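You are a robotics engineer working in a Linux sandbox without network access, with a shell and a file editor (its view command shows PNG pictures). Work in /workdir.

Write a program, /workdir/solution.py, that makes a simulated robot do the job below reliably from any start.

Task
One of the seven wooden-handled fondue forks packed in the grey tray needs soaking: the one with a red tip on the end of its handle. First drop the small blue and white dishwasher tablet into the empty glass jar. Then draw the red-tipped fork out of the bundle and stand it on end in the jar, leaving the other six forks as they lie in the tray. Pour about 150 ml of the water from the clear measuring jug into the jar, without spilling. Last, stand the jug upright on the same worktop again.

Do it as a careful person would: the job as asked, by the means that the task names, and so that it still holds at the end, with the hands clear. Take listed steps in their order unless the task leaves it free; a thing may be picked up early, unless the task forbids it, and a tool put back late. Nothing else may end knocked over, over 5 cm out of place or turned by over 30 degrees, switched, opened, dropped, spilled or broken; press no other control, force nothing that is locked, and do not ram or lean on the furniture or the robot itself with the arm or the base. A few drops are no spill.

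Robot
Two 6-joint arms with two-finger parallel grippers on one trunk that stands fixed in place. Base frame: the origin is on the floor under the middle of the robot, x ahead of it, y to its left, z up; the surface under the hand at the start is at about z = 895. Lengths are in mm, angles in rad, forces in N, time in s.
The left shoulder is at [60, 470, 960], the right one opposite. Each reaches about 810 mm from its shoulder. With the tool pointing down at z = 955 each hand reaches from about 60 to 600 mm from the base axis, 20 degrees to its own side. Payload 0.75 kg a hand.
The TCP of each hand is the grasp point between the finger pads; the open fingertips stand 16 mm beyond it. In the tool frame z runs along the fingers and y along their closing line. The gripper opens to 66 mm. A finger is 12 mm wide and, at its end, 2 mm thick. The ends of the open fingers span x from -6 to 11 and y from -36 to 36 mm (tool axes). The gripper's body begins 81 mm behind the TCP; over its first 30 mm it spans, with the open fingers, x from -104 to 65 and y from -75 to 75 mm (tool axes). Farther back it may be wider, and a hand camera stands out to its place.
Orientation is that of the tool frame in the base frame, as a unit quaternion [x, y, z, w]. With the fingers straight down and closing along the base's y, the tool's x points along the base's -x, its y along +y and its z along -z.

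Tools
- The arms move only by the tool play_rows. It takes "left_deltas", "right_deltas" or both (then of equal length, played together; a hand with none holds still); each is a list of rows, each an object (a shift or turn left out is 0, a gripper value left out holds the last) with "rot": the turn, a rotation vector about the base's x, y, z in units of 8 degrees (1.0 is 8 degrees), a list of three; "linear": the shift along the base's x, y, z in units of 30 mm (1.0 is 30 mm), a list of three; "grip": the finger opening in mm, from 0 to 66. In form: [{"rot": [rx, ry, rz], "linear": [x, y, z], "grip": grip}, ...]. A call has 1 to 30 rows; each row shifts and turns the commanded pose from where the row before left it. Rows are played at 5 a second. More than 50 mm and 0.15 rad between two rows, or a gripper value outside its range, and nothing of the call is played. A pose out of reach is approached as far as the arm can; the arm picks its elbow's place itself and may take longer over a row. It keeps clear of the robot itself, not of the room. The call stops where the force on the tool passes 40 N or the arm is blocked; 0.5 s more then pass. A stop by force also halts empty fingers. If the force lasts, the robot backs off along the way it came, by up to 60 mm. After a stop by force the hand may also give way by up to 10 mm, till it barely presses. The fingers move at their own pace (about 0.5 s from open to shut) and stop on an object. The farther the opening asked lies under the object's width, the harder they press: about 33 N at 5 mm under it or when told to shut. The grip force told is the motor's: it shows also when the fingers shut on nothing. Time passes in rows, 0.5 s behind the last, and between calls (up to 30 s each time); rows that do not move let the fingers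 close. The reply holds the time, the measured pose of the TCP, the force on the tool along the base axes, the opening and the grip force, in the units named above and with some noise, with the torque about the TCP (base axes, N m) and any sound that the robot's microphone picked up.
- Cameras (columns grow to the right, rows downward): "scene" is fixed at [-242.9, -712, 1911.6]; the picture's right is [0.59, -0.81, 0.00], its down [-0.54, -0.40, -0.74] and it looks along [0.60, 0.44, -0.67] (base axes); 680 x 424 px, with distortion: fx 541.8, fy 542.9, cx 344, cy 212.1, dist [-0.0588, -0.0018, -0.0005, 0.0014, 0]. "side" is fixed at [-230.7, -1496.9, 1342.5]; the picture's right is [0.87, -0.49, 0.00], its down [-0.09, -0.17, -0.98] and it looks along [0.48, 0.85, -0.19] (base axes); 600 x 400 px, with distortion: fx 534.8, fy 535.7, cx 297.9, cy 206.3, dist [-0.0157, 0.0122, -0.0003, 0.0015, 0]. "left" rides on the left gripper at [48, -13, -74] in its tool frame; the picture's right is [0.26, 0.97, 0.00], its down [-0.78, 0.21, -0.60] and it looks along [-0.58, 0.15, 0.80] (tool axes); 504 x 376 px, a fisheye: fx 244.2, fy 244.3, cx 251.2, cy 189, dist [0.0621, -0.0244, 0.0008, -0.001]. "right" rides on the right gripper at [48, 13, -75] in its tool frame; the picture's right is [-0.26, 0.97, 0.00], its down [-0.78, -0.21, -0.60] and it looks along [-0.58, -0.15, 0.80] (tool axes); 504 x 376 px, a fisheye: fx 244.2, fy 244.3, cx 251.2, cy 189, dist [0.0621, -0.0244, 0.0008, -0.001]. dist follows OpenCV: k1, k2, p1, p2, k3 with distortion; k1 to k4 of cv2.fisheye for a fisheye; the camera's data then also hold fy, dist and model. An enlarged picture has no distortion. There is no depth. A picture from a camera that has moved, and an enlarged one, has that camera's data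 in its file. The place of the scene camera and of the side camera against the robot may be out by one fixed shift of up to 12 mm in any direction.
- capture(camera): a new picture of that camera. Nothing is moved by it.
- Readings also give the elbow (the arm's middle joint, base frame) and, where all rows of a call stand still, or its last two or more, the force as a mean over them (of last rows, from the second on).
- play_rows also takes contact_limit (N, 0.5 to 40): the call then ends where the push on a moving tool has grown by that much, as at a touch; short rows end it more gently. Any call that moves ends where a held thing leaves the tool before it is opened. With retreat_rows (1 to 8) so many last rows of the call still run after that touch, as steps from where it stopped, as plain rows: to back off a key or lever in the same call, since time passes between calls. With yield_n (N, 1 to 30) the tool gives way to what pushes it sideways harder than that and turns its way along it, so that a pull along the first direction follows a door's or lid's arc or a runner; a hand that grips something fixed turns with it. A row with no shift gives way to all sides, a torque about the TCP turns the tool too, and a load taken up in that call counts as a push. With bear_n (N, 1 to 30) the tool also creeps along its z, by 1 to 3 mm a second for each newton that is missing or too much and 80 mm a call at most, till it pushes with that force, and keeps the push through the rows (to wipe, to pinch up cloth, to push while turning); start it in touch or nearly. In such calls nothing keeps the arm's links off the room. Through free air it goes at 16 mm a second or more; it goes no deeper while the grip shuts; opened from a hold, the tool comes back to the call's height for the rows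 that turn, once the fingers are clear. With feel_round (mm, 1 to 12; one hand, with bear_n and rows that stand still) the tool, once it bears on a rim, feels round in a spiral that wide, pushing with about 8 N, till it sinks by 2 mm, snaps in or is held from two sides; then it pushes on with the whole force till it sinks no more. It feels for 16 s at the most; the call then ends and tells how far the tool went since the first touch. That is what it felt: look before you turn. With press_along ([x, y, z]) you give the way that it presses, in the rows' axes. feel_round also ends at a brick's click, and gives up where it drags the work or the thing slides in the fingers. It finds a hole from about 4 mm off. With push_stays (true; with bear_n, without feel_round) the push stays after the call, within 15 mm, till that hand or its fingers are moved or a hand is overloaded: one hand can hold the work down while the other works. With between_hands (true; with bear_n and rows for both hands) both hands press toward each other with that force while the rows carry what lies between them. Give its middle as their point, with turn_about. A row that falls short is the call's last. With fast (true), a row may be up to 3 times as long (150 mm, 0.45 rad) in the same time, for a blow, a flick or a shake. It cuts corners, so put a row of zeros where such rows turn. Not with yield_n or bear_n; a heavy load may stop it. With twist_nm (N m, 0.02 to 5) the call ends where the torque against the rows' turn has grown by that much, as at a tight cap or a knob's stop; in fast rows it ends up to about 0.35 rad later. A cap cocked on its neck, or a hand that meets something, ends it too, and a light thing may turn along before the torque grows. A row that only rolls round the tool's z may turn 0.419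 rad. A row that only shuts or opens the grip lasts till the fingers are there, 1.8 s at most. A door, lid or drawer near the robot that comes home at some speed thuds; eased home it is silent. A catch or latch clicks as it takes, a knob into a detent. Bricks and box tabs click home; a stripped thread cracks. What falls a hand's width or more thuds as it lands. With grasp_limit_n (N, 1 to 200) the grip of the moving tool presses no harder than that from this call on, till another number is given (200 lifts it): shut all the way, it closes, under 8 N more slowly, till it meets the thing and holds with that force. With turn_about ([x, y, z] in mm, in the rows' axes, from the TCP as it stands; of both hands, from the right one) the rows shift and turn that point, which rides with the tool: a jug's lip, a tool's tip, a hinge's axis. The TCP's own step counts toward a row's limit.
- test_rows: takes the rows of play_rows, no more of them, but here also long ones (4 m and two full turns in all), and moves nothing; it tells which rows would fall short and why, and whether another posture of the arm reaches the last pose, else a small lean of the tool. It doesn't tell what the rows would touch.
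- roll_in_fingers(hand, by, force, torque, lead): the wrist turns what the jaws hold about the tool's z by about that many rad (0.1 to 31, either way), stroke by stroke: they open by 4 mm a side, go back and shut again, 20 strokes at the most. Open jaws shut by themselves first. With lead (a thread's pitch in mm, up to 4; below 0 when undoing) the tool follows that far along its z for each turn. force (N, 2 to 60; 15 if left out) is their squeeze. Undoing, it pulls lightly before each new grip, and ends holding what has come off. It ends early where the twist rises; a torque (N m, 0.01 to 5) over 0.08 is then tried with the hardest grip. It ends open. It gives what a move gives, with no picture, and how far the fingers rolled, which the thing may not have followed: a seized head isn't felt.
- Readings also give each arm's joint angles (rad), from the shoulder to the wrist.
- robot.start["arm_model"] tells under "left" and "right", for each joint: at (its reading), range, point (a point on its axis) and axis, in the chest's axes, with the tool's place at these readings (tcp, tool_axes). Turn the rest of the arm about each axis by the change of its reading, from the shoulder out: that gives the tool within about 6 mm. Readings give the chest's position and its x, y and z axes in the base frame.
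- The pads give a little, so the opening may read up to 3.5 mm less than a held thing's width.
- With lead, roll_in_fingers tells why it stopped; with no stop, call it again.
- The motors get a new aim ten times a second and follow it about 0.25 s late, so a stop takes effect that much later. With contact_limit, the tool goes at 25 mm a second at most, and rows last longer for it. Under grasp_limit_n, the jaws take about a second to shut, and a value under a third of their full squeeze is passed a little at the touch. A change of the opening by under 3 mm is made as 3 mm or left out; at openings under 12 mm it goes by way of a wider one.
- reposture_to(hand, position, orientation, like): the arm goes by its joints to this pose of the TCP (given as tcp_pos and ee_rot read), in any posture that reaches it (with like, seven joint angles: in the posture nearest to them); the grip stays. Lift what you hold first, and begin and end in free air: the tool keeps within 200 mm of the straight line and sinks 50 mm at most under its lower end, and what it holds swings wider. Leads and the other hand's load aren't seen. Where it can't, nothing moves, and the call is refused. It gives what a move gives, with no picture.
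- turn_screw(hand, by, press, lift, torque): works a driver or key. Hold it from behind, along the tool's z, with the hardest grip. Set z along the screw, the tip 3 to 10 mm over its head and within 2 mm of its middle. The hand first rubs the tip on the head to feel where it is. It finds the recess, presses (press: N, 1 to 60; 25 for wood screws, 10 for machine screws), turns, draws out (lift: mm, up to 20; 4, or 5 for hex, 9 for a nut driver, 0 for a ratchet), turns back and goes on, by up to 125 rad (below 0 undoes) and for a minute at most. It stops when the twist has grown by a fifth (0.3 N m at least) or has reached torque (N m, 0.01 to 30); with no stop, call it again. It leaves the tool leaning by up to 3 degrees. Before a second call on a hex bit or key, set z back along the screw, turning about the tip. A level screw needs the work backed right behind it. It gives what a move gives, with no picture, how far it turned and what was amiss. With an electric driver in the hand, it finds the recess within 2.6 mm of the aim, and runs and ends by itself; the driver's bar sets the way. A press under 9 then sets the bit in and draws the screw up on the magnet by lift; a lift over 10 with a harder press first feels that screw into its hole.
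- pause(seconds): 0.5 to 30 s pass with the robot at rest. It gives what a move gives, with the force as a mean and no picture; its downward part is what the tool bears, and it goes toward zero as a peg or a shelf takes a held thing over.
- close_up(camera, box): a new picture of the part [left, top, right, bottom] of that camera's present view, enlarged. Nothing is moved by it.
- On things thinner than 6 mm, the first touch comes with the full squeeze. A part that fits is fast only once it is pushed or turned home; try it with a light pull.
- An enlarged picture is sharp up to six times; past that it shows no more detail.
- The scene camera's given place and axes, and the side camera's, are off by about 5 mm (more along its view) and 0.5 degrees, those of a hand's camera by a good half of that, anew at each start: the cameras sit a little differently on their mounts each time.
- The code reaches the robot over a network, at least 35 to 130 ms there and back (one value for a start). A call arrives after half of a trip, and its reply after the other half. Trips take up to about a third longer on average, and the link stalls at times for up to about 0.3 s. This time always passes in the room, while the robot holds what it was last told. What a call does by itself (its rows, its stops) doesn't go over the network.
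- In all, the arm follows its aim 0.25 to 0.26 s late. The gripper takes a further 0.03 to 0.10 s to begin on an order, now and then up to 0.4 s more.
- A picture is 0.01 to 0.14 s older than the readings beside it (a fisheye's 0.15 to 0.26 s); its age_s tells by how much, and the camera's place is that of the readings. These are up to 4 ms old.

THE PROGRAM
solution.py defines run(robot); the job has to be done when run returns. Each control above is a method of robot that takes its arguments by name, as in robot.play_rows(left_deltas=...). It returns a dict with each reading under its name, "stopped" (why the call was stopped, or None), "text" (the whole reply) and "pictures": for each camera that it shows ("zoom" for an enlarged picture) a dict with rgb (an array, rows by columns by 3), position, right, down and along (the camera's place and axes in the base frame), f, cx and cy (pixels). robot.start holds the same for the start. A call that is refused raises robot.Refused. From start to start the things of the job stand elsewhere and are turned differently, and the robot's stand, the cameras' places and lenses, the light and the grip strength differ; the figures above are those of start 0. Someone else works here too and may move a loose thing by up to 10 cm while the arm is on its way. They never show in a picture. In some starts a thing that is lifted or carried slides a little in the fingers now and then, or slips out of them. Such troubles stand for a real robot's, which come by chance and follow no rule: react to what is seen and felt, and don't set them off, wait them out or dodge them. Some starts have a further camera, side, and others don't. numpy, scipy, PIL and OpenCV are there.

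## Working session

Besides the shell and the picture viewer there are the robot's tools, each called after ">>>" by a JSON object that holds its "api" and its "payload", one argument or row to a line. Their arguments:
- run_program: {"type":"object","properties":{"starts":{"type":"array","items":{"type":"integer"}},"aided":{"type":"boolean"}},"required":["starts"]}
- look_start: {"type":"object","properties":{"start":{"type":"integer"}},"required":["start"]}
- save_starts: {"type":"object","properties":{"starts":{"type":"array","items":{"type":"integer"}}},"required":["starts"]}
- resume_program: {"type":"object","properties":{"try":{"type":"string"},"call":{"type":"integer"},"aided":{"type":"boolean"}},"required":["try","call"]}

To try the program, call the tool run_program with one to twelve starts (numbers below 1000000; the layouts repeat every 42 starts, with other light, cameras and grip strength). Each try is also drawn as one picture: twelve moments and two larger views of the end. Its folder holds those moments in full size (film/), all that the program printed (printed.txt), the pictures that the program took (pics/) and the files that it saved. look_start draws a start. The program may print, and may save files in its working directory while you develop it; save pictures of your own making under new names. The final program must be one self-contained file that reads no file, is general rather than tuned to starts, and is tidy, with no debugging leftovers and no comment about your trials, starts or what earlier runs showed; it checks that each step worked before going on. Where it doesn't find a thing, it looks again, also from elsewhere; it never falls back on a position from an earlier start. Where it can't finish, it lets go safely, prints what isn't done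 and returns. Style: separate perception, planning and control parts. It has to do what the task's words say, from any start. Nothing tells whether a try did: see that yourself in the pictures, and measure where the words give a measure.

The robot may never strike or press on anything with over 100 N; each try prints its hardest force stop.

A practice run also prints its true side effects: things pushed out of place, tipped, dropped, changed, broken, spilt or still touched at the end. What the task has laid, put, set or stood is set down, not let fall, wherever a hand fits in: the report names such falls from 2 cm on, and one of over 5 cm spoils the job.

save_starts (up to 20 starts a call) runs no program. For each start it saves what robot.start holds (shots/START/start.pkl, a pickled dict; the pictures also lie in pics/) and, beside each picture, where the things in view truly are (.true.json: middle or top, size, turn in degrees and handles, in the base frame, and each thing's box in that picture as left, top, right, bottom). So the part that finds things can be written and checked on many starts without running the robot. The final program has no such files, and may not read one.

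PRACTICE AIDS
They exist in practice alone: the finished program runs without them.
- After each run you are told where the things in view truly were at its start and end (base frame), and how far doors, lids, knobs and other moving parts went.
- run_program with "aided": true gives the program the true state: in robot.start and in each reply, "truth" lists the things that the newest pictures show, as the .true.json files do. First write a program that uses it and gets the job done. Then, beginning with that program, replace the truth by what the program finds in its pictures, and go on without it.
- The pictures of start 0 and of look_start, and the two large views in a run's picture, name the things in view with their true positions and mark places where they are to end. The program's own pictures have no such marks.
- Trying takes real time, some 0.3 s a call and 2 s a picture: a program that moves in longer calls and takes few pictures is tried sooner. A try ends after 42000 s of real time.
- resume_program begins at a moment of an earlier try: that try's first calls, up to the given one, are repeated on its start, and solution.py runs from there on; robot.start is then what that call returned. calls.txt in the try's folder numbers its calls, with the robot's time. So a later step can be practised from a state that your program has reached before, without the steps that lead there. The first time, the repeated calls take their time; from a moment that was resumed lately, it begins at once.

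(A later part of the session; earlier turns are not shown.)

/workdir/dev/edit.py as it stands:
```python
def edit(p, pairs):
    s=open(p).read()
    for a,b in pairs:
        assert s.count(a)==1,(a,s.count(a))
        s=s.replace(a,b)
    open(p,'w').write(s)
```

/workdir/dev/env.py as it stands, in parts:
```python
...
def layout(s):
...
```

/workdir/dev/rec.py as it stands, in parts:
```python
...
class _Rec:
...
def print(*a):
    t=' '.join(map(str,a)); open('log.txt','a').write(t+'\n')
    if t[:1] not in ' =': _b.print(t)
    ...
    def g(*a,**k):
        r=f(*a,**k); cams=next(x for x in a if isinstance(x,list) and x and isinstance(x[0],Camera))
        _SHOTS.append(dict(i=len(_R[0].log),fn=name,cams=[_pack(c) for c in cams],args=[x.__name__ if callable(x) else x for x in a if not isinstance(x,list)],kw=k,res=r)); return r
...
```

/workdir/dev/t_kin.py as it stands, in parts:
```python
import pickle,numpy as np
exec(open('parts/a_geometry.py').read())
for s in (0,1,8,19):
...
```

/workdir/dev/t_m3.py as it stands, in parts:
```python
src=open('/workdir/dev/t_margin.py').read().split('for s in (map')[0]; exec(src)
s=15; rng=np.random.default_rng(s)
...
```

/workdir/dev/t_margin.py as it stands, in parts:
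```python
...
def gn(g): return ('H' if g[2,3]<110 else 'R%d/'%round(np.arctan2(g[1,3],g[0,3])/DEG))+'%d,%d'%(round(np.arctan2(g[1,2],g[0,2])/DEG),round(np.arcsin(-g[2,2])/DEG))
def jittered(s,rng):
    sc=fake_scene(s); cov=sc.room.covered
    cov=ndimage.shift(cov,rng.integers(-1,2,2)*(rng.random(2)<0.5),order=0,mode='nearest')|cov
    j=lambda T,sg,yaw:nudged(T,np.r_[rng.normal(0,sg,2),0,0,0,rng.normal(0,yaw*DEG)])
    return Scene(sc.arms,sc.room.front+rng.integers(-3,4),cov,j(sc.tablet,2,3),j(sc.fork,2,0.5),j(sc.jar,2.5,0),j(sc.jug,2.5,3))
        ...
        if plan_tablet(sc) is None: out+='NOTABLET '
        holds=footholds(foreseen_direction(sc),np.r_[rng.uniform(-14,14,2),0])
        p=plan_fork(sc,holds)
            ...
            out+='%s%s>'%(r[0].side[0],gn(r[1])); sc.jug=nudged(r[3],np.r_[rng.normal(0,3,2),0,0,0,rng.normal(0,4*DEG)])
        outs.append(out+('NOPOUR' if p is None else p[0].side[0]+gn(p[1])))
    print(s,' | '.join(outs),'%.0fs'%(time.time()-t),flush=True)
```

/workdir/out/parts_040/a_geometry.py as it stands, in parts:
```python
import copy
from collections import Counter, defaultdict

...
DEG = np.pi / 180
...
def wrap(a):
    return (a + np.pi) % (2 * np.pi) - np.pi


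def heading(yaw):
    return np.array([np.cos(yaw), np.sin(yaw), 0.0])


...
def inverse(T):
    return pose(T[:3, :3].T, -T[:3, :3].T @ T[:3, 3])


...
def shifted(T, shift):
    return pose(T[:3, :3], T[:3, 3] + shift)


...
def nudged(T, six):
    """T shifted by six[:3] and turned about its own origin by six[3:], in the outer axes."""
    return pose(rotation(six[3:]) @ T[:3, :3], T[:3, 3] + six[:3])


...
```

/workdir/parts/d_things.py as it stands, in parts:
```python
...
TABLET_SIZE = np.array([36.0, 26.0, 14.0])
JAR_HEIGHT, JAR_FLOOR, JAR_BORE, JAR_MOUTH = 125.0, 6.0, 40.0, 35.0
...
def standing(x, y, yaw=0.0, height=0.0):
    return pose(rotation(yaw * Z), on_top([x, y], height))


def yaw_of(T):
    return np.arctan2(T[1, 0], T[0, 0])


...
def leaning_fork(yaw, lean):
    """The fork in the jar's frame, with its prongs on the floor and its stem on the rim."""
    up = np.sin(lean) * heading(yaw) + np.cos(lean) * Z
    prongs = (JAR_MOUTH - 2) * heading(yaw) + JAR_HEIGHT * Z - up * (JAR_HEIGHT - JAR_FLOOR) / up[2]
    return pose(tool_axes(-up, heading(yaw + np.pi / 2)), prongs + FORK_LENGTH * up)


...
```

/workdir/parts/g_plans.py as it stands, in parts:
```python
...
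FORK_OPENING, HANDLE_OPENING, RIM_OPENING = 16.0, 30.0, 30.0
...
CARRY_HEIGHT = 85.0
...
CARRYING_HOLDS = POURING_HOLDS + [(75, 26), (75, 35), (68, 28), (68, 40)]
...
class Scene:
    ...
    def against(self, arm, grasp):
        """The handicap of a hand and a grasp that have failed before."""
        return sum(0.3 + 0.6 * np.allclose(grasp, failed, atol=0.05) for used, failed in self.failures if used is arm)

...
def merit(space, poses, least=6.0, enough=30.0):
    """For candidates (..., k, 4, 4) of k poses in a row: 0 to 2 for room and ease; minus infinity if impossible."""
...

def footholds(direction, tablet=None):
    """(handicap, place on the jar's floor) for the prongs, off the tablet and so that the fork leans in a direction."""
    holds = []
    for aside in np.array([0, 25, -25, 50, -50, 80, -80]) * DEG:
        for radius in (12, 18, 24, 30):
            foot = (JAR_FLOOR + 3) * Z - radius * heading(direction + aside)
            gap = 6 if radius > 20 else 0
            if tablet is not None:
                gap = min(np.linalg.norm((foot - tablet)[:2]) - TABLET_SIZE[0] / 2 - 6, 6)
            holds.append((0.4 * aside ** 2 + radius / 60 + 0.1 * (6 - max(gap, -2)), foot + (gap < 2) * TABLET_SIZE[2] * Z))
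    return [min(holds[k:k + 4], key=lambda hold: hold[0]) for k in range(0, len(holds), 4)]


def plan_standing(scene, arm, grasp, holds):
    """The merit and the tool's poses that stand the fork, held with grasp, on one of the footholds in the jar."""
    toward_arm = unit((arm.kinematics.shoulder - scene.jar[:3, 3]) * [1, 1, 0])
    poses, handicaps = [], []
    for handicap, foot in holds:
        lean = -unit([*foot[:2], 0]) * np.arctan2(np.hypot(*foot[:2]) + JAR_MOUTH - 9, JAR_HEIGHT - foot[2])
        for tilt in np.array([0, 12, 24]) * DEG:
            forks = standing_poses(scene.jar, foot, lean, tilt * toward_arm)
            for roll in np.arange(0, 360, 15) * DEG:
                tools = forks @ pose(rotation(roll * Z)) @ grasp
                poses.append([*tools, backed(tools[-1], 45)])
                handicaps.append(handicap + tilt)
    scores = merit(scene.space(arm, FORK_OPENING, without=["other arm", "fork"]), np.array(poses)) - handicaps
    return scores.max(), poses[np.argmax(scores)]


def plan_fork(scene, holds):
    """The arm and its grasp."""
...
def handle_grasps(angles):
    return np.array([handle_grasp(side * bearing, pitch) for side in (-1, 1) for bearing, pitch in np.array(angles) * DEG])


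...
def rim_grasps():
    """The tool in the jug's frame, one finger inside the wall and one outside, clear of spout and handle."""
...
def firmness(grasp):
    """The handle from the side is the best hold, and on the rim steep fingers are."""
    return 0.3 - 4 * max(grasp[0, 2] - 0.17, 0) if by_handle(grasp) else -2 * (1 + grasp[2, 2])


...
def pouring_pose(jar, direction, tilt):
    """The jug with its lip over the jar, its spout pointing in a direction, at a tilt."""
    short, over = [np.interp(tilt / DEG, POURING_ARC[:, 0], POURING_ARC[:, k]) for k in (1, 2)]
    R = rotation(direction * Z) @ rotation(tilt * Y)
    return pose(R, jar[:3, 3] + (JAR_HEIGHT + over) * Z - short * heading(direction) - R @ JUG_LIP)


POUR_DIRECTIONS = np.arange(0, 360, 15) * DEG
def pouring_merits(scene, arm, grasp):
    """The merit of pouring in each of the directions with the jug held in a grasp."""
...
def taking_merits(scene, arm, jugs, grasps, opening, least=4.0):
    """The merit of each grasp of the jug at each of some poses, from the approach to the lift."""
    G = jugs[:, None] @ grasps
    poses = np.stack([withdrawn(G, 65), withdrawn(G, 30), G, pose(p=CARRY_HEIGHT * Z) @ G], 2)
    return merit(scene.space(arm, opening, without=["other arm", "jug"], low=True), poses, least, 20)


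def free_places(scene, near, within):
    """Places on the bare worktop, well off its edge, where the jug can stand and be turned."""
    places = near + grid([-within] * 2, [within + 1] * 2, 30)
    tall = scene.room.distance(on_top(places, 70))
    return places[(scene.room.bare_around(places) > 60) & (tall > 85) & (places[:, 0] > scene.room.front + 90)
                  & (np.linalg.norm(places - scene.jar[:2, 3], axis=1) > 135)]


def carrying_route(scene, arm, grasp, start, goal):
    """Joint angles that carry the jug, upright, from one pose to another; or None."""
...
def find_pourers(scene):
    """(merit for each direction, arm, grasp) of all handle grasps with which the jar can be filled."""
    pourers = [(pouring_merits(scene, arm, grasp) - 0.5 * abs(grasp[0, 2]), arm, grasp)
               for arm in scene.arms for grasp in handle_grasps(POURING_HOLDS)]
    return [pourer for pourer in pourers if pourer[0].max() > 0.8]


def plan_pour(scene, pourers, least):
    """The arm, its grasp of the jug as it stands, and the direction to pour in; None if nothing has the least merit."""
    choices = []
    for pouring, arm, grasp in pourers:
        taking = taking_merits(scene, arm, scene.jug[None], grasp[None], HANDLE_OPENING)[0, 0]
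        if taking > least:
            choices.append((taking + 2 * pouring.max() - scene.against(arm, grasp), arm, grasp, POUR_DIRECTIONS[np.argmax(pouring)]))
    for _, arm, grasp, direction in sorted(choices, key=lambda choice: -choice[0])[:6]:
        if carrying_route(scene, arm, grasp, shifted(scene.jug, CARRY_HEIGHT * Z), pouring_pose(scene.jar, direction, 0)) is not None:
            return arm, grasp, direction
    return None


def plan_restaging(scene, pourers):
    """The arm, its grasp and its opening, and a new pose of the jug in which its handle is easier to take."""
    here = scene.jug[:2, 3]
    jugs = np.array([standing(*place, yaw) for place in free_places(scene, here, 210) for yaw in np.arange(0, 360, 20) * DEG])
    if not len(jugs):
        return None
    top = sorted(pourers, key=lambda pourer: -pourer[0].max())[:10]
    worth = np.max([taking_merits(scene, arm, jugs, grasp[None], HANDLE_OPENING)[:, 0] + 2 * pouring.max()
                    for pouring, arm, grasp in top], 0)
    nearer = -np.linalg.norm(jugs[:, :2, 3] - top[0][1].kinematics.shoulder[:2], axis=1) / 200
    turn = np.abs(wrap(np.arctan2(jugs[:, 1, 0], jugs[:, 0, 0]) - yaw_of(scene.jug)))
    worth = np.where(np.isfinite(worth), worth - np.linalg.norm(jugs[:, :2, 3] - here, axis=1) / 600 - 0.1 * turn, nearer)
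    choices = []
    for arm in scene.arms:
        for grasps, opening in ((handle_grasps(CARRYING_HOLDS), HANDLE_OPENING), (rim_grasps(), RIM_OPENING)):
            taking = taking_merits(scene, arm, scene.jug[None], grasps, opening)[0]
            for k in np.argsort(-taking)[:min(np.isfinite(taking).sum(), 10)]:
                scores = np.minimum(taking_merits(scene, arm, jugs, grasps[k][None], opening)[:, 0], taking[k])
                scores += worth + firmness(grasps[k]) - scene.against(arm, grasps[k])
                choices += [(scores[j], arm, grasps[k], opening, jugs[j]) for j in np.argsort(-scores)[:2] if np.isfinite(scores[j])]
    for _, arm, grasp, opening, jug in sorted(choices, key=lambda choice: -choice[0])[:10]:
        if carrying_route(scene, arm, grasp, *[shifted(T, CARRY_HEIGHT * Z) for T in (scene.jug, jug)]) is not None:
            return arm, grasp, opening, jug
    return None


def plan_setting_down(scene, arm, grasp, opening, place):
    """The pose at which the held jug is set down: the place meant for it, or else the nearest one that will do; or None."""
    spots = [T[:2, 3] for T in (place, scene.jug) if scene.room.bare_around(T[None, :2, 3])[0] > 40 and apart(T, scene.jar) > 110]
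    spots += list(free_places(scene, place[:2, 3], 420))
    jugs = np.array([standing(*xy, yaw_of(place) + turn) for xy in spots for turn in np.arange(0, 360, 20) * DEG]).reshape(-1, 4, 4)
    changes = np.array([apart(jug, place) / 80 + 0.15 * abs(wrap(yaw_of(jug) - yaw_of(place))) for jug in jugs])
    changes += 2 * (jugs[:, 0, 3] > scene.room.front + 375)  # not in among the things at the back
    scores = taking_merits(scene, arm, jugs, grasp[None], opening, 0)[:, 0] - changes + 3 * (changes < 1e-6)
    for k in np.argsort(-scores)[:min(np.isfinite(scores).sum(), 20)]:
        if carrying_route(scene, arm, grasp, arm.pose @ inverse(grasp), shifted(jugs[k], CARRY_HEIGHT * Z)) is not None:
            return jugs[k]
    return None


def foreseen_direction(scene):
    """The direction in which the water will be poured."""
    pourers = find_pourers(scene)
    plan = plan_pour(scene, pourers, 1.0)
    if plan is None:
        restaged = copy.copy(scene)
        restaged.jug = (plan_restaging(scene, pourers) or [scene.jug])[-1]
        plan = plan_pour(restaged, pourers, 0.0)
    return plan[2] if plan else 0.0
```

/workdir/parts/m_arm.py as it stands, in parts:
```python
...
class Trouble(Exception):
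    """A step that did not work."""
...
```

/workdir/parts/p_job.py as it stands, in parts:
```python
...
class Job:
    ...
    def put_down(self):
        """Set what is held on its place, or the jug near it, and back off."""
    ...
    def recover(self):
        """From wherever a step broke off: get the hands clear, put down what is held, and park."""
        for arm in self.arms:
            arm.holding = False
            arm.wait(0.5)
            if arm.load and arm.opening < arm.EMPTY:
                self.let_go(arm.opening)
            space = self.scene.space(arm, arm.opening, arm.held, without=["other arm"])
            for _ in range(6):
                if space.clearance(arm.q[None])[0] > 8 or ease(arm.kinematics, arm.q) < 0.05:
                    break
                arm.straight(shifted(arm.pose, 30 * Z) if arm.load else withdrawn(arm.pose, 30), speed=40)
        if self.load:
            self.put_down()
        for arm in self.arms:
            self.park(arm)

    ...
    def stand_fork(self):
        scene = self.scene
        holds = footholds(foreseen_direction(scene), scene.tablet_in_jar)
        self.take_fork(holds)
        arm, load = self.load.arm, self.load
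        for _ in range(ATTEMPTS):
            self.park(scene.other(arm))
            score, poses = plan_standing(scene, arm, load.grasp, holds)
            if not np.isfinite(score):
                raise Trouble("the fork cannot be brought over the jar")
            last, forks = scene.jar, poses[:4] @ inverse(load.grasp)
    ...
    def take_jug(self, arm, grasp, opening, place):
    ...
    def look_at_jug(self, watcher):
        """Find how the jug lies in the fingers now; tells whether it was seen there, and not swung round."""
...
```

```bash
cd /workdir && export OMP_NUM_THREADS=1 && python3 - <<'EOF'
exec(open('dev/edit.py').read())
edit('parts/g_plans.py',[
('''def footholds(direction, tablet=None):
    """(handicap, place on the jar's floor) for the prongs, off the tablet and so that the fork leans in a direction."""
    holds = []
    for aside in np.array([0, 25, -25, 50, -50, 80, -80]) * DEG:
        for radius in (12, 18, 24, 30):
''','''def footholds(scene):
    """(handicap, place on the jar's floor) for the prongs, off the tablet and so that the fork leans out of the jug's way."""
    (*pourer, direction), tablet, later, holds = foreseen_pour(scene), scene.tablet_in_jar, copy.copy(scene), []
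    for aside in np.array([0, 25, -25, 50, -50, 80, -80]) * DEG:
        later.fork_in_jar = leaning_fork(direction + aside, 24 * DEG)
        hindrance = 0.4 * aside ** 2 - (max(pouring_merits(later, *pourer).max(), -1) if pourer else 0)
        for radius in (12, 18, 24, 30):
'''),
('''            holds.append((0.4 * aside ** 2 + radius / 60''','''            holds.append((hindrance + radius / 60'''),
('''def foreseen_direction(scene):
    """The direction in which the water will be poured."""
''','''def foreseen_pour(scene):
    """The arm, its grasp and the direction with which the water will be poured; only a direction if that cannot be told."""
'''),
('''    return plan[2] if plan else 0.0''','''    return plan or [0.0]'''),
('''    return [pourer for pourer in pourers if pourer[0].max() > 0.8]
''','''    least = min(0.8, max(pourer[0].max() for pourer in pourers) - 0.3)
    return [pourer for pourer in pourers if pourer[0].max() > least]
'''),
('''    if not len(jugs):
        return None
''','''    if not (len(jugs) and pourers):
        return None
'''),
])
edit('parts/p_job.py',[('footholds(foreseen_direction(scene), scene.tablet_in_jar)','footholds(scene)')])
edit('dev/t_margin.py',[("holds=footholds(foreseen_direction(sc),np.r_[rng.uniform(-14,14,2),0])","sc.tablet_in_jar=np.r_[rng.uniform(-14,14,2),0]; holds=footholds(sc)")])
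EOF
cat > dev/t_m4.py <<'EOF'
src=open('/workdir/dev/t_margin.py').read().split('for s in (map')[0]; exec(src)
s=int(sys.argv[1]); rng=np.random.default_rng(s)
for n in range(5):
        sc=jittered(s,rng); sc.tablet_in_jar=np.r_[rng.uniform(-14,14,2),0]; holds=footholds(sc)
        p=plan_fork(sc,holds)
        poses=plan_standing(sc,*p,holds)[1]; sc.fork_in_jar=inverse(sc.jar)@poses[3]@inverse(p[1]); print('--',n,'jar',sc.jar[:2,3].round(),'tip',sc.fork_in_jar[:3,3].round())
        for k in range(4):
            pourers=find_pourers(sc); p=plan_pour(sc,pourers,1/(1+k))
            tk=sorted([(round(float(taking_merits(sc,a,sc.jug[None],g[None],30)[0,0]),2),round(float(m.max()),1),a.side[0]+gn(g),int(POUR_DIRECTIONS[m.argmax()]/DEG+.5)) for m,a,g in pourers])[::-1][:3]
            print('  jug',sc.jug[:2,3].round(),round(yaw_of(sc.jug)/DEG),len(pourers),tk,p is not None)
            if p: break
            r=plan_restaging(sc,pourers)
            if r is None: break
            sc.jug=nudged(r[3],np.r_[rng.normal(0,3,2),0,0,0,rng.normal(0,4*DEG)])
EOF
python3 dev/t_m4.py 33 > out/a.txt & python3 dev/t_m4.py 15 > out/b.txt; wait; cat out/a.txt out/b.txt
```

```text
-- 0 jar [468.  86.] tip [ 60. -35. 239.]
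  jug [486. -60.] 104 22 [(-inf, 1.9, 'lH90,20', 285), (-inf, 1.8, 'lH80,20', 285), (-inf, 1.8, 'lH100,20', 285)] False
  jug [488. -63.] 18 22 [(2.0, 1.1, 'rH100,20', 345), (1.93, 1.4, 'rH90,30', 330), (1.93, 1.1, 'rH80,30', 330)] True
-- 1 jar [473.  90.] tip [ 69.  25. 235.]
  jug [491. -63.] 108 15 [(-inf, 1.9, 'lH-90,40', 45), (-inf, 1.8, 'lH-80,40', 45), (-inf, 1.8, 'lH-100,20', 15)] False
  jug [491. -92.] 37 15 [(2.0, 1.2, 'rH80,20', 330), (2.0, 1.0, 'rH90,20', 330), (1.93, 1.2, 'rH90,30', 330)] True
-- 2 jar [471.  92.] tip [ 64. -37. 235.]
  jug [488. -60.] 101 19 [(-inf, 1.8, 'lH90,20', 285), (-inf, 1.8, 'lH80,20', 285), (-inf, 1.8, 'lH100,20', 285)] False
  jug [494. -63.] 36 19 [(2.0, 1.4, 'rH80,20', 330), (2.0, 1.1, 'rH90,20', 330), (1.88, 1.3, 'rH90,30', 330)] True
-- 3 jar [474.  88.] tip [ 42. -60. 235.]
  jug [490. -60.] 102 15 [(-inf, 1.9, 'lH90,30', 270), (-inf, 1.9, 'lH90,20', 285), (-inf, 1.8, 'lH80,20', 285)] False
  jug [490. -66.] 80 15 [(-inf, 1.9, 'lH90,30', 270), (-inf, 1.9, 'lH90,20', 285), (-inf, 1.8, 'lH80,20', 285)] False
  jug [493. -61.] 75 15 [(-inf, 1.9, 'lH90,30', 270), (-inf, 1.9, 'lH90,20', 285), (-inf, 1.8, 'lH80,20', 285)] False
  jug [494. -59.] 63 15 [(-inf, 1.9, 'lH90,30', 270), (-inf, 1.9, 'lH90,20', 285), (-inf, 1.8, 'lH80,20', 285)] False
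-- 4 jar [470.  87.] tip [ 69.  25. 254.]
  jug [490. -62.] 106 14 [(-inf, 1.8, 'lH-90,40', 45), (-inf, 1.8, 'lH-80,40', 45), (-inf, 1.8, 'lH-100,20', 15)] False
  jug [ 492. -124.] 39 14 [(2.0, 1.3, 'rH90,30', 330), (2.0, 0.9, 'rH80,30', 330), (1.72, 1.3, 'rH80,20', 330)] True
-- 0 jar [533.  88.] tip [ 63. -44. 231.]
  jug [ 557. -110.] -85 16 [(-inf, 1.8, 'lH-90,20', 0), (-inf, 1.8, 'lH-100,20', 0), (-inf, 1.7, 'lH90,20', 270)] False
  jug [379.  75.] 3 16 [(2.0, 1.8, 'lH-90,20', 0), (2.0, 1.8, 'lH-100,20', 0), (2.0, 1.7, 'lH-100,30', 15)] True
-- 1 jar [533.  77.] tip [ 74.  -6. 254.]
  jug [ 557. -111.] -85 12 [(-inf, 1.9, 'lH-100,30', 15), (-inf, 1.8, 'lH-90,40', 45), (-inf, 1.8, 'lH-100,20', 15)] False
  jug [381.  42.] -58 12 [(2.0, 1.8, 'lH-90,40', 45), (2.0, 1.7, 'lH-80,40', 45), (2.0, 1.5, 'lH-80,30', 45)] True
-- 2 jar [531.  85.] tip [ 63. -44. 231.]
  jug [ 555. -109.] -83 16 [(-inf, 1.8, 'lH-90,20', 0), (-inf, 1.8, 'lH-100,20', 0), (-inf, 1.7, 'lH90,20', 270)] False
  jug [371.  41.] -2 16 [(2.0, 1.8, 'lH-90,20', 0), (2.0, 1.8, 'lH-100,20', 0), (2.0, 1.7, 'lH-100,30', 15)] True
-- 3 jar [532.  83.] tip [ 74.  -6. 254.]
  jug [ 558. -114.] -84 13 [(-inf, 1.9, 'lH-100,30', 15), (-inf, 1.9, 'lH-100,20', 0), (-inf, 1.8, 'lH-90,40', 45)] False
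  jug [375.  67.] -63 13 [(2.0, 1.8, 'lH-90,40', 45), (2.0, 1.7, 'lH-80,40', 45), (2.0, 1.5, 'lH-80,30', 45)] True
-- 4 jar [539.  88.] tip [ 63. -44. 231.]
  jug [ 560. -114.] -89 16 [(-inf, 1.7, 'lH-90,20', 0), (-inf, 1.7, 'lH-100,30', 15), (-inf, 1.7, 'lH-100,20', 15)] False
  jug [410.  38.] 1 16 [(2.0, 1.7, 'lH-90,20', 0), (2.0, 1.7, 'lH-100,30', 15), (2.0, 1.7, 'lH-100,20', 15)] True
```

```bash
cd /workdir && export OMP_NUM_THREADS=1 && python3 - <<'EOF'
exec(open('dev/edit.py').read())
edit('parts/g_plans.py',[
('''    least = min(0.8, max(pourer[0].max() for pourer in pourers) - 0.3)
    return [pourer for pourer in pourers if pourer[0].max() > least]
''','''    return sorted((pourer for pourer in pourers if pourer[0].max() > 0.4), key=lambda pourer: -pourer[0].max())
'''),
('''of all handle grasps with which the jar can be filled."""''','''of all handle grasps with which the jar can be filled, the best first."""'''),
('''    top = sorted(pourers, key=lambda pourer: -pourer[0].max())[:10]
''','''    top = [pourer for arm in scene.arms for pourer in [pourer for pourer in pourers if pourer[1] is arm][:8]]
'''),
('''top[0][1].kinematics''','''pourers[0][1].kinematics'''),
('''        if taking > least:
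''','''        if min(taking, pouring.max() + 0.2) > least:
'''),
])
EOF
python3 dev/t_margin.py 33 15 32 34 35 36 37 38 39 40 41 > out/a.txt 2>&1 & python3 dev/t_margin.py 16 17 18 19 20 21 22 23 24 25 26 27 28 29 30 31 > out/b.txt 2>&1; wait; cat out/a.txt out/b.txt
```

```text
33 rH-90,40>rH80,20 | rH-90,40>rH80,20 | rH-90,40>rH90,30 | rH-90,40>rH90,30 | rH-90,40>rH80,20 8s
15 rH100,30>lH-100,20 | rH100,30>lH-90,40 | rH100,30>lH-100,20 | rH100,30>lH-90,40 | rH100,30>lH-100,30 5s
32 rR-122/155,50>rR47/130,50>rR47/130,50>lH90,30 | rR47/130,50>rR47/130,50>lH90,30 | rR47/130,50>lH90,30 | rR47/130,50>lH90,30 | rR47/130,50>lH80,30 27s
34 rR122/-155,50>rH-90,40 | rR122/-155,50>rH-90,40 | rR122/-155,50>rH-90,40 | rR122/-155,50>rH-80,40 | rR122/-155,50>rH-100,20 7s
35 rH-80,40>lH-100,20 | rH-80,40>lH-100,30 | rH-75,35>lH-90,40 | rH-75,35>lH-90,40 | rH-80,40>lH-90,20 8s
36 rH-80,40>lH-90,30 | rH-100,20 | rH-80,40>lH-100,30 | rH-100,20 | rH-100,20 6s
37 rH80,40>lH-80,40 | lH-80,40 | norestage NOPOUR | lH-80,40 | lH-80,40 3s
38 rH-100,20 | rH-100,20 | rH-100,20 | rH-100,20 | rH-100,20 4s
39 rH90,20 | rH90,40 | rH90,40 | rH90,20 | rH90,20 4s
40 rH-100,20 | rH-100,20 | rH-100,20 | rH-100,20 | rH-100,20 7s
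41 rH-68,40>lH-90,40 | rH-90,40>lH-90,30 | rH-80,40>lH-90,40 | rH-90,40>lH-90,30 | rH-90,40>lH-90,30 9s
16 rH-90,30 | rH-90,30 | rH-90,30 | rH-90,30 | rH-90,30 3s
17 rH-100,30 | rH-90,40 | rH-90,40 | rH-90,40 | rH-90,40 3s
18 rH80,40>rH80,40>rH80,40>lH-100,20 | rH80,40>rH90,40>lH-90,20 | rH80,40>rH80,40>lH-90,20 | rH80,30>rH80,30>lH90,30 | rH80,40>rH80,40>rH80,40>lH-75,26>NOPOUR 7s
19 rR-72/-155,50>lH80,40 | rR97/180,50>lH80,40 | rR-72/-155,50>lH80,40 | rR-47/-130,50>lH90,30 | rR-72/-155,50>lH80,40 11s
20 rR-71/-155,70>rH90,30 | rR-71/-155,70>rH90,20 | rR-46/-130,70>rH90,30 | rR-46/-130,70>rH90,30 | rR-71/-155,70>rH90,30 8s
21 rR122/-155,50>rH-90,30 | rR122/-155,50>rH-90,40 | rR122/-155,50>rH-90,40 | rR122/-155,50>rH-90,40 | rR122/-155,50>rH-90,30 20s
22 rH90,40 | rH90,40 | rH90,40 | rH90,40 | rH90,40 4s
23 rH68,40>rH90,20 | rH80,40 | rH80,40 | rH80,40 | rH68,40>rH90,40 7s
24 lH90,30 | lH80,30 | lH90,40 | lH90,40 | lH90,40 20s
25 rH-80,40 | rH-80,40 | rH-80,40 | rR34/-50,70>rH-90,30 | rH-80,40 9s
26 rH80,30 | rH80,30 | rH90,40 | rH80,30 | rH90,40 5s
27 rH80,40>lH-80,40 | rH90,20>lH80,20 | rH80,40>lH-80,40 | rH80,20>lH-80,40 | rH90,20>lH90,20 6s
28 rR47/130,50>lH90,30 | lH100,30 | rR47/130,50>lH90,30 | lH100,30 | lH100,30 7s
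29 lH-75,35>lH-90,40 | lH-80,30 | lH-75,35>lH-80,40 | lH-68,40>lH-90,40 | lH-75,35>rH75,35>rH75,35>lH-80,40 5s
30 rH90,30 | rH100,30 | rH90,30 | rH90,30 | rH90,20 4s
31 rH90,20>lH90,40 | rH90,20>lH90,20 | rH90,20>lH90,40 | rH90,20>lH90,30 | rH90,20>lH80,20 7s
```

```bash
cd /workdir && export OMP_NUM_THREADS=1 && sed -i 's/        if min(taking, pouring.max() + 0.2) > least:/        if taking > least and pouring.max() > 0.8 * least:/' parts/g_plans.py && sed -i "s/tk=sorted(.*/tk=sorted([(round(float(taking_merits(sc,a,sc.jug[None],g[None],30)[0,0]),2),round(float(m.max()),1),a.side[0]+gn(g)) for m,a,g in pourers])[::-1][:1]/; s/            if r is None: break/            if r is None: break\n            print('     ',r[0].side,gn(r[1]),r[3][:2,3].round(),round(yaw_of(r[3])\/DEG))/" dev/t_m4.py; python3 dev/t_m4.py 18 > out/a.txt & python3 dev/t_m4.py 32 > out/b.txt; wait; cat out/a.txt; head -24 out/b.txt; grep "restage\|pour [lr]" runs/039_start1152/log.txt;  python3 -c "
exec(open('dev/env.py').read())
for s in (18,32,37,29): print(s,layout(s))"
```

```text
-- 0 jar [507. 158.] tip [ 66.  31. 235.]
  jug [ 662. -153.] -2 10 [(-inf, 1.9, 'lH-90,40')] False
      right H80,40 [572. -93.] 20
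  jug [572. -92.] 20 10 [(-inf, 1.9, 'lH-90,40')] False
      right H80,40 [572. -92.] 20
  jug [572. -94.] 21 10 [(-inf, 1.9, 'lH-90,40')] False
      right H80,40 [392.  86.] 20
  jug [392.  86.] 20 10 [(1.97, 1.9, 'lH-100,20')] True
-- 1 jar [508. 160.] tip [ 67.  31. 254.]
  jug [ 660. -156.] -4 9 [(-inf, 1.8, 'lH-90,20')] False
      right H80,40 [570. -66.] 0
  jug [567. -62.] -8 9 [(-inf, 1.8, 'lH-90,20')] False
      right H90,40 [387.  88.] 0
  jug [383.  87.] -2 9 [(2.0, 1.8, 'lH-90,20')] True
-- 2 jar [510. 152.] tip [ 49. -59. 231.]
  jug [ 660. -157.] -4 16 [(-inf, 1.9, 'lH90,30')] False
      right H80,40 [570. -97.] 20
  jug [566. -99.] 20 16 [(-inf, 1.9, 'lH90,30')] False
      right H80,40 [386.  81.] 0
  jug [388.  82.] 0 16 [(2.0, 1.8, 'lH-90,20')] True
-- 3 jar [510. 153.] tip [ 47. -57. 254.]
  jug [ 662. -160.] 1 16 [(-inf, 1.9, 'lH90,30')] False
      right H80,30 [ 602. -130.] 20
  jug [ 605. -134.] 17 16 [(-inf, 1.9, 'lH90,30')] False
      right H80,30 [395.  76.] -40
  jug [397.  70.] -44 16 [(2.0, 1.9, 'lH90,30')] True
-- 4 jar [509. 155.] tip [ 67.  31. 254.]
  jug [ 661. -158.] -5 9 [(-inf, 1.8, 'lH-90,20')] False
      right H80,40 [571. -98.] 0
  jug [578. -99.] -11 9 [(-inf, 1.8, 'lH-90,20')] False
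      right H80,40 [578. -99.] 0
  jug [577. -97.] -3 9 [(-inf, 1.8, 'lH-90,20')] False
      right H80,40 [577. -97.] 0
  jug [579. -95.] -3 9 [(-inf, 1.8, 'lH-90,20')] False
      left H-75,26 [549.  25.] 40
-- 0 jar [388. 139.] tip [ 31. -66. 235.]
  jug [484. -68.] -99 17 [(-inf, 1.9, 'lH90,40')] False
      right R-122/155,50 [484. -98.] -100
  jug [ 482. -102.] -95 17 [(0.78, 1.9, 'lH90,30')] False
      right R47/130,50 [ 482. -102.] -100
  jug [ 481. -101.] -102 17 [(1.03, 1.9, 'lH90,30')] False
      right R47/130,50 [ 481. -101.] -100
  jug [ 479. -103.] -97 17 [(0.88, 1.9, 'lH90,30')] True
-- 1 jar [386. 136.] tip [ 29. -63. 239.]
  jug [489. -66.] -103 17 [(-inf, 1.9, 'lH90,40')] False
      right R47/130,50 [ 489. -126.] -120
  jug [ 487. -127.] -112 17 [(0.92, 1.8, 'lH80,30')] False
      right R47/130,50 [ 487. -127.] -120
  jug [ 487. -128.] -123 17 [(0.51, 1.9, 'lH90,30')] True
-- 2 jar [392. 138.] tip [-56. -47. 235.]
  jug [483. -68.] -102 6 [(-inf, 1.7, 'lH90,40')] False
      right R47/130,50 [483. -98.] -100
  jug [478. -97.] -98 6 [(1.19, 1.5, 'lH90,30')] True
-- 3 jar [389. 139.] tip [ 33. -70. 231.]
  jug [481. -71.] -102 18 [(-inf, 1.9, 'lH90,40')] False
      right R47/130,50 [ 481. -101.] -100
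  jug [ 484. -103.] -96 18 [(0.67, 1.9, 'lH90,30')] True
-- 4 jar [391. 135.] tip [-59. -49. 231.]
  jug [481. -68.] -102 6 [(-inf, 1.8, 'lH90,40')] False
   restage right [-86.   8.  78.] [545.  22.] 20
   pour left [-86.  -7.  76.] 45
18 {'tablet': array([294.  , 137.  ,  -1.64]), 'jar': array([509., 155.]), 'jug': array([ 662.44, -155.64,   -0.07]), 'fork': array([ 406., -127.]), 'tray': array([ 406., -130.]), 'x0': 280.0, 'dy': -50.0}
32 {'tablet': array([274.  , 105.  ,  -0.44]), 'jar': array([390., 138.]), 'jug': array([482.92, -67.14,  -1.75]), 'fork': array([320., -69.]), 'tray': array([320., -72.]), 'x0': 230.0, 'dy': -150.0}
37 {'tablet': array([379.  , 125.  ,  -0.52]), 'jar': array([527., 147.]), 'jug': array([567.32, -23.14,   0.12]), 'fork': array([370., -35.]), 'tray': array([370., -38.]), 'x0': 280.0, 'dy': -100.0}
29 {'tablet': array([364.  , 193.  ,   2.32]), 'jar': array([490., 223.]), 'jug': array([635.37,  12.46,   0.1 ]), 'fork': array([420.,  16.]), 'tray': array([420.,  13.]), 'x0': 330.0, 'dy': -50.0}
```

```bash
cd /workdir && export OMP_NUM_THREADS=1 && head -30 parts/a_geometry.py && python3 - <<'EOF'
exec(open('dev/edit.py').read())
p='parts/g_plans.py'
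s=open(p).read()
a=s.index('def plan_pour(scene'); b=s.index('def plan_setting_down(')
s=s[:a]+'''Pour = namedtuple("Pour", "worth arm grasp jug direction")
Restaging = namedtuple("Restaging", "arm grasp opening place")


def plan_pour(scene, pourers, least):
    """How to take the jug as it stands and pour with it; None if nothing has the least merit."""
    pours = []
    for pouring, arm, grasp in pourers:
        taking = taking_merits(scene, arm, scene.jug[None], grasp[None], HANDLE_OPENING)[0, 0]
        if taking > least and pouring.max() > 0.8 * least:
            worth = taking + 2 * pouring.max() - scene.against(arm, grasp)
            pours.append(Pour(worth, arm, grasp, scene.jug, POUR_DIRECTIONS[np.argmax(pouring)]))
    for pour in sorted(pours, key=lambda pour: -pour.worth)[:6]:
        lifted, ready = shifted(scene.jug, CARRY_HEIGHT * Z), pouring_pose(scene.jar, pour.direction, 0)
        if carrying_route(scene, pour.arm, pour.grasp, lifted, ready) is not None:
            return pour
    return None


def plan_restaging(scene, pourers, least):
    """How to set the jug where pouring with it has more than the least worth, or else nearer to the hand that can pour; or None."""
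    here = scene.jug[:2, 3]
    jugs = np.array([standing(*place, yaw) for place in free_places(scene, here, 300) for yaw in np.arange(0, 360, 20) * DEG])
    if not (len(jugs) and pourers):
        return None
    top = [pourer for arm in scene.arms for pourer in [pourer for pourer in pourers if pourer[1] is arm][:8]]
    worth = np.max([taking_merits(scene, arm, jugs, grasp[None], HANDLE_OPENING)[:, 0] + 2 * pouring.max()
                    for pouring, arm, grasp in top], 0)
    if np.isfinite(least):
        jugs, worth = jugs[worth > least], worth[worth > least]
    nearer = -np.linalg.norm(jugs[:, :2, 3] - pourers[0][1].kinematics.shoulder[:2], axis=1) / 100
    turn = np.abs(wrap(np.arctan2(jugs[:, 1, 0], jugs[:, 0, 0]) - yaw_of(scene.jug)))
    worth = np.where(np.isfinite(worth), worth - np.linalg.norm(jugs[:, :2, 3] - here, axis=1) / 600 - 0.1 * turn, nearer)
    choices = []
    for arm in scene.arms:
        for grasps, opening in ((handle_grasps(CARRYING_HOLDS), HANDLE_OPENING), (rim_grasps(), RIM_OPENING)):
            taking = taking_merits(scene, arm, scene.jug[None], grasps, opening)[0]
            for k in np.argsort(-taking)[:min(np.isfinite(taking).sum(), 10)]:
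                scores = np.minimum(taking_merits(scene, arm, jugs, grasps[k][None], opening)[:, 0], taking[k])
                scores += worth + firmness(grasps[k]) - scene.against(arm, grasps[k])
                choices += [(scores[j], Restaging(arm, grasps[k], opening, jugs[j])) for j in np.argsort(-scores)[:2] if np.isfinite(scores[j])]
    for _, plan in sorted(choices, key=lambda choice: -choice[0])[:10]:
        if carrying_route(scene, plan.arm, plan.grasp, *[shifted(T, CARRY_HEIGHT * Z) for T in (scene.jug, plan.place)]) is not None:
            return plan
    return None


def plan_jug(scene, restagings=0):
    """How the jug is set elsewhere, if that is called for, and how it then pours; either may be None."""
    pourers = find_pourers(scene)
    pour = plan_pour(scene, pourers, 1 / (1 + restagings))
    if pour:
        return None, pour
    pour = plan_pour(scene, pourers, 0.0)
    restaging = plan_restaging(scene, pourers, pour.worth + 0.6 if pour else -np.inf)
    if not restaging:
        return None, pour
    later = copy.copy(scene)
    later.jug = restaging.place
    return restaging, plan_pour(later, pourers, 0.0)


'''+s[b:]
a=s.index('def foreseen_pour(')
s=s[:a]
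a=s.index('def footholds('); b=s.index('def plan_standing(')
s=s[:a]+s[b:]+'''def footholds(scene):
    """(handicap, place on the jar's floor) for the fork's prongs: off the tablet, and so that it leans out of the jug's way."""
    (restaging, pour), tablet, later, holds = plan_jug(scene), scene.tablet_in_jar, copy.copy(scene), []
    for aside in np.array([0, 25, -25, 50, -50, 80, -80]) * DEG:
        direction, merits = aside + (pour.direction if pour else 0), []
        later.fork_in_jar = leaning_fork(direction, 24 * DEG)
        if restaging:
            merits += [taking_merits(later, restaging.arm, scene.jug[None], restaging.grasp[None], restaging.opening)[0, 0]]
        if pour:
            merits += [taking_merits(later, pour.arm, pour.jug[None], pour.grasp[None], HANDLE_OPENING)[0, 0],
                       pouring_merits(later, pour.arm, pour.grasp).max()]
        hindrance, choices = 0.4 * aside ** 2 - np.maximum(merits, -1).sum(), []
        for radius in (12, 18, 24, 30):
            foot = (JAR_FLOOR + 3) * Z - radius * heading(direction)
            gap = 6 if radius > 20 else 0
            if tablet is not None:
                gap = min(np.linalg.norm((foot - tablet)[:2]) - TABLET_SIZE[0] / 2 - 6, 6)
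            choices.append((hindrance + radius / 60 + 0.1 * (6 - max(gap, -2)), foot + (gap < 2) * TABLET_SIZE[2] * Z))
        holds.append(min(choices, key=lambda hold: hold[0]))
    return holds
'''
open(p,'w').write(s)
p='parts/p_job.py'
s=open(p).read()
a=s.index('        pourers = find_pourers(scene)\n'); b=s.index('        self.put_down()\n\n    # ---- the whole')
s=s[:a]+'''        restaging, pour = plan_jug(scene, self.restagings)
        if restaging:
            print("   restage", restaging[0].side, restaging[1][:3, 3].round(), restaging[3][:2, 3].round(), round(yaw_of(restaging[3]) / DEG))  #DBG
            self.take_jug(*restaging)
            self.restagings += 1
            self.look_at_jug(restaging.arm)
        elif pour:
            print("   pour", pour.arm.side, pour.grasp[:3, 3].round(), round(pour.direction / DEG), round(pour.worth, 1))  #DBG
            self.take_jug(pour.arm, pour.grasp, HANDLE_OPENING, self.home)
            self.look_at_jug(pour.arm)
            self.pour(pour.direction)
        else:
            raise Trouble("the jug is out of reach")
'''+s[b:]
open(p,'w').write(s)
edit('parts/a_geometry.py',[('from collections import Counter, defaultdict','from collections import Counter, defaultdict, namedtuple')])
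edit('dev/t_margin.py',[('''            pourers=find_pourers(sc); p=plan_pour(sc,pourers,1/(1+k))
            if p: break
            r=plan_restaging(sc,pourers)
            if r is None: p=plan_pour(sc,pourers,0.0); out+='norestage '; break
''','''            r,p=plan_jug(sc,k)
            if r is None: break
'''),("p[0].side[0]+gn(p[1])))","p.arm.side[0]+gn(p.grasp)+' %.1f'%p.worth))")])
EOF
python3 dev/t_margin.py 18 37 33 29 15 35 41 > out/a.txt 2>&1 & python3 dev/t_margin.py 32 0 4 19 21 > out/b.txt 2>&1; wait; cat out/a.txt out/b.txt
```

```text
import copy
from collections import Counter, defaultdict

import cv2
import numpy as np
from scipy import ndimage, optimize
from scipy.sparse import csgraph
from scipy.spatial.transform import Rotation

# ======================================================================================
# Geometry: poses are 4 x 4 matrices, lengths mm, angles rad
# ======================================================================================

X, Y, Z = np.eye(3)
DEG = np.pi / 180


def unit(v):
    v = np.asarray(v, float)
    return v / np.linalg.norm(v, axis=-1, keepdims=True)


def wrap(a):
    return (a + np.pi) % (2 * np.pi) - np.pi


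def heading(yaw):
    return np.array([np.cos(yaw), np.sin(yaw), 0.0])


18 rH80,40>rH80,40>rH90,40>lH-90,20 5.8 | rH80,20>lH-80,40 5.4 | rH80,20>lH-80,20 5.5 | rH80,20>lH-80,40 5.5 | rH80,20>lH80,30 5.7 8s
37 rH75,35>lH-80,40 5.6 | lH-80,40 4.8 | NOPOUR | lH-80,40 4.8 | lH-80,40 4.4 4s
33 rH-90,40>rH80,20 4.9 | rH-80,40>lH-90,40 5.5 | rH-90,40>rH90,30 4.6 | rH-80,40>lH-90,40 5.4 | rH-80,40>lH-90,40 5.5 11s
29 lH-75,35>lH-90,40 5.6 | lH-80,30 4.6 | lH-75,35>lH-80,40 4.8 | lH-68,40>lH-90,40 5.5 | lH-75,35>rH75,35>rH75,35>lH-80,40 5.4 6s
15 rH100,30>lH-100,20 5.6 | rH100,30>lH-90,40 5.7 | rH100,30>lH-100,20 5.6 | rH100,30>lH-90,40 5.7 | rH100,30>lH-100,30 5.5 6s
35 rH-80,40>lH-100,20 4.9 | rH-80,40>lH-100,30 4.6 | rH-75,35>lH-80,40 4.8 | rH-75,35>lH-90,40 5.2 | rH-80,40>lH-90,20 5.4 8s
41 rH-90,40>lH-90,40 5.5 | rH-90,40>lH-90,40 5.6 | rH-90,40>lH-90,40 5.4 | rH-90,30>lH-90,40 5.6 | rH-90,40>lH-90,40 5.6 12s
32 rR-122/155,50>rR47/130,50>rR47/130,50>lH90,30 4.7 | rR47/130,50>rR47/130,50>lH90,30 4.3 | rR47/130,50>rH100,30>lH-90,40 5.3 | rR47/130,50>rR47/130,50>rR47/130,50>rR47/130,50>NOPOUR | rR-122/155,50>rR47/130,50>lH80,30 4.7 178s
0 rR-97/-180,50>lH90,20 5.3 | rR-97/-180,50>lH90,30>lH90,40 4.6 | rR-97/-180,50>lH90,20>lH90,40 4.7 | rR-72/-155,50>lH90,20 5.2 | rR-97/-180,50>lH90,20 4.9 98s
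4 lR47/130,50>lH90,40 5.8 | lR47/130,50>lH90,40 5.8 | rH-90,30>lH-80,40 5.5 | lR47/130,50>lH90,40 5.5 | lR47/130,50>lH90,30 5.8 8s
19 rR-72/-155,50>lH80,40 5.7 | rR-72/-155,50>lH100,30 5.0 | rR-72/-155,50>lH80,40 5.7 | rR-47/-130,50>lH90,30 5.2 | rR-72/-155,50>lH80,40 5.7 46s
21 rR122/-155,50>rH-90,30 5.4 | rR122/-155,50>rH-90,40 5.2 | rR122/-155,50>rH-90,40 5.1 | rR122/-155,50>rH-90,40 5.7 | rR122/-155,50>rH-90,30 5.9 30s
```

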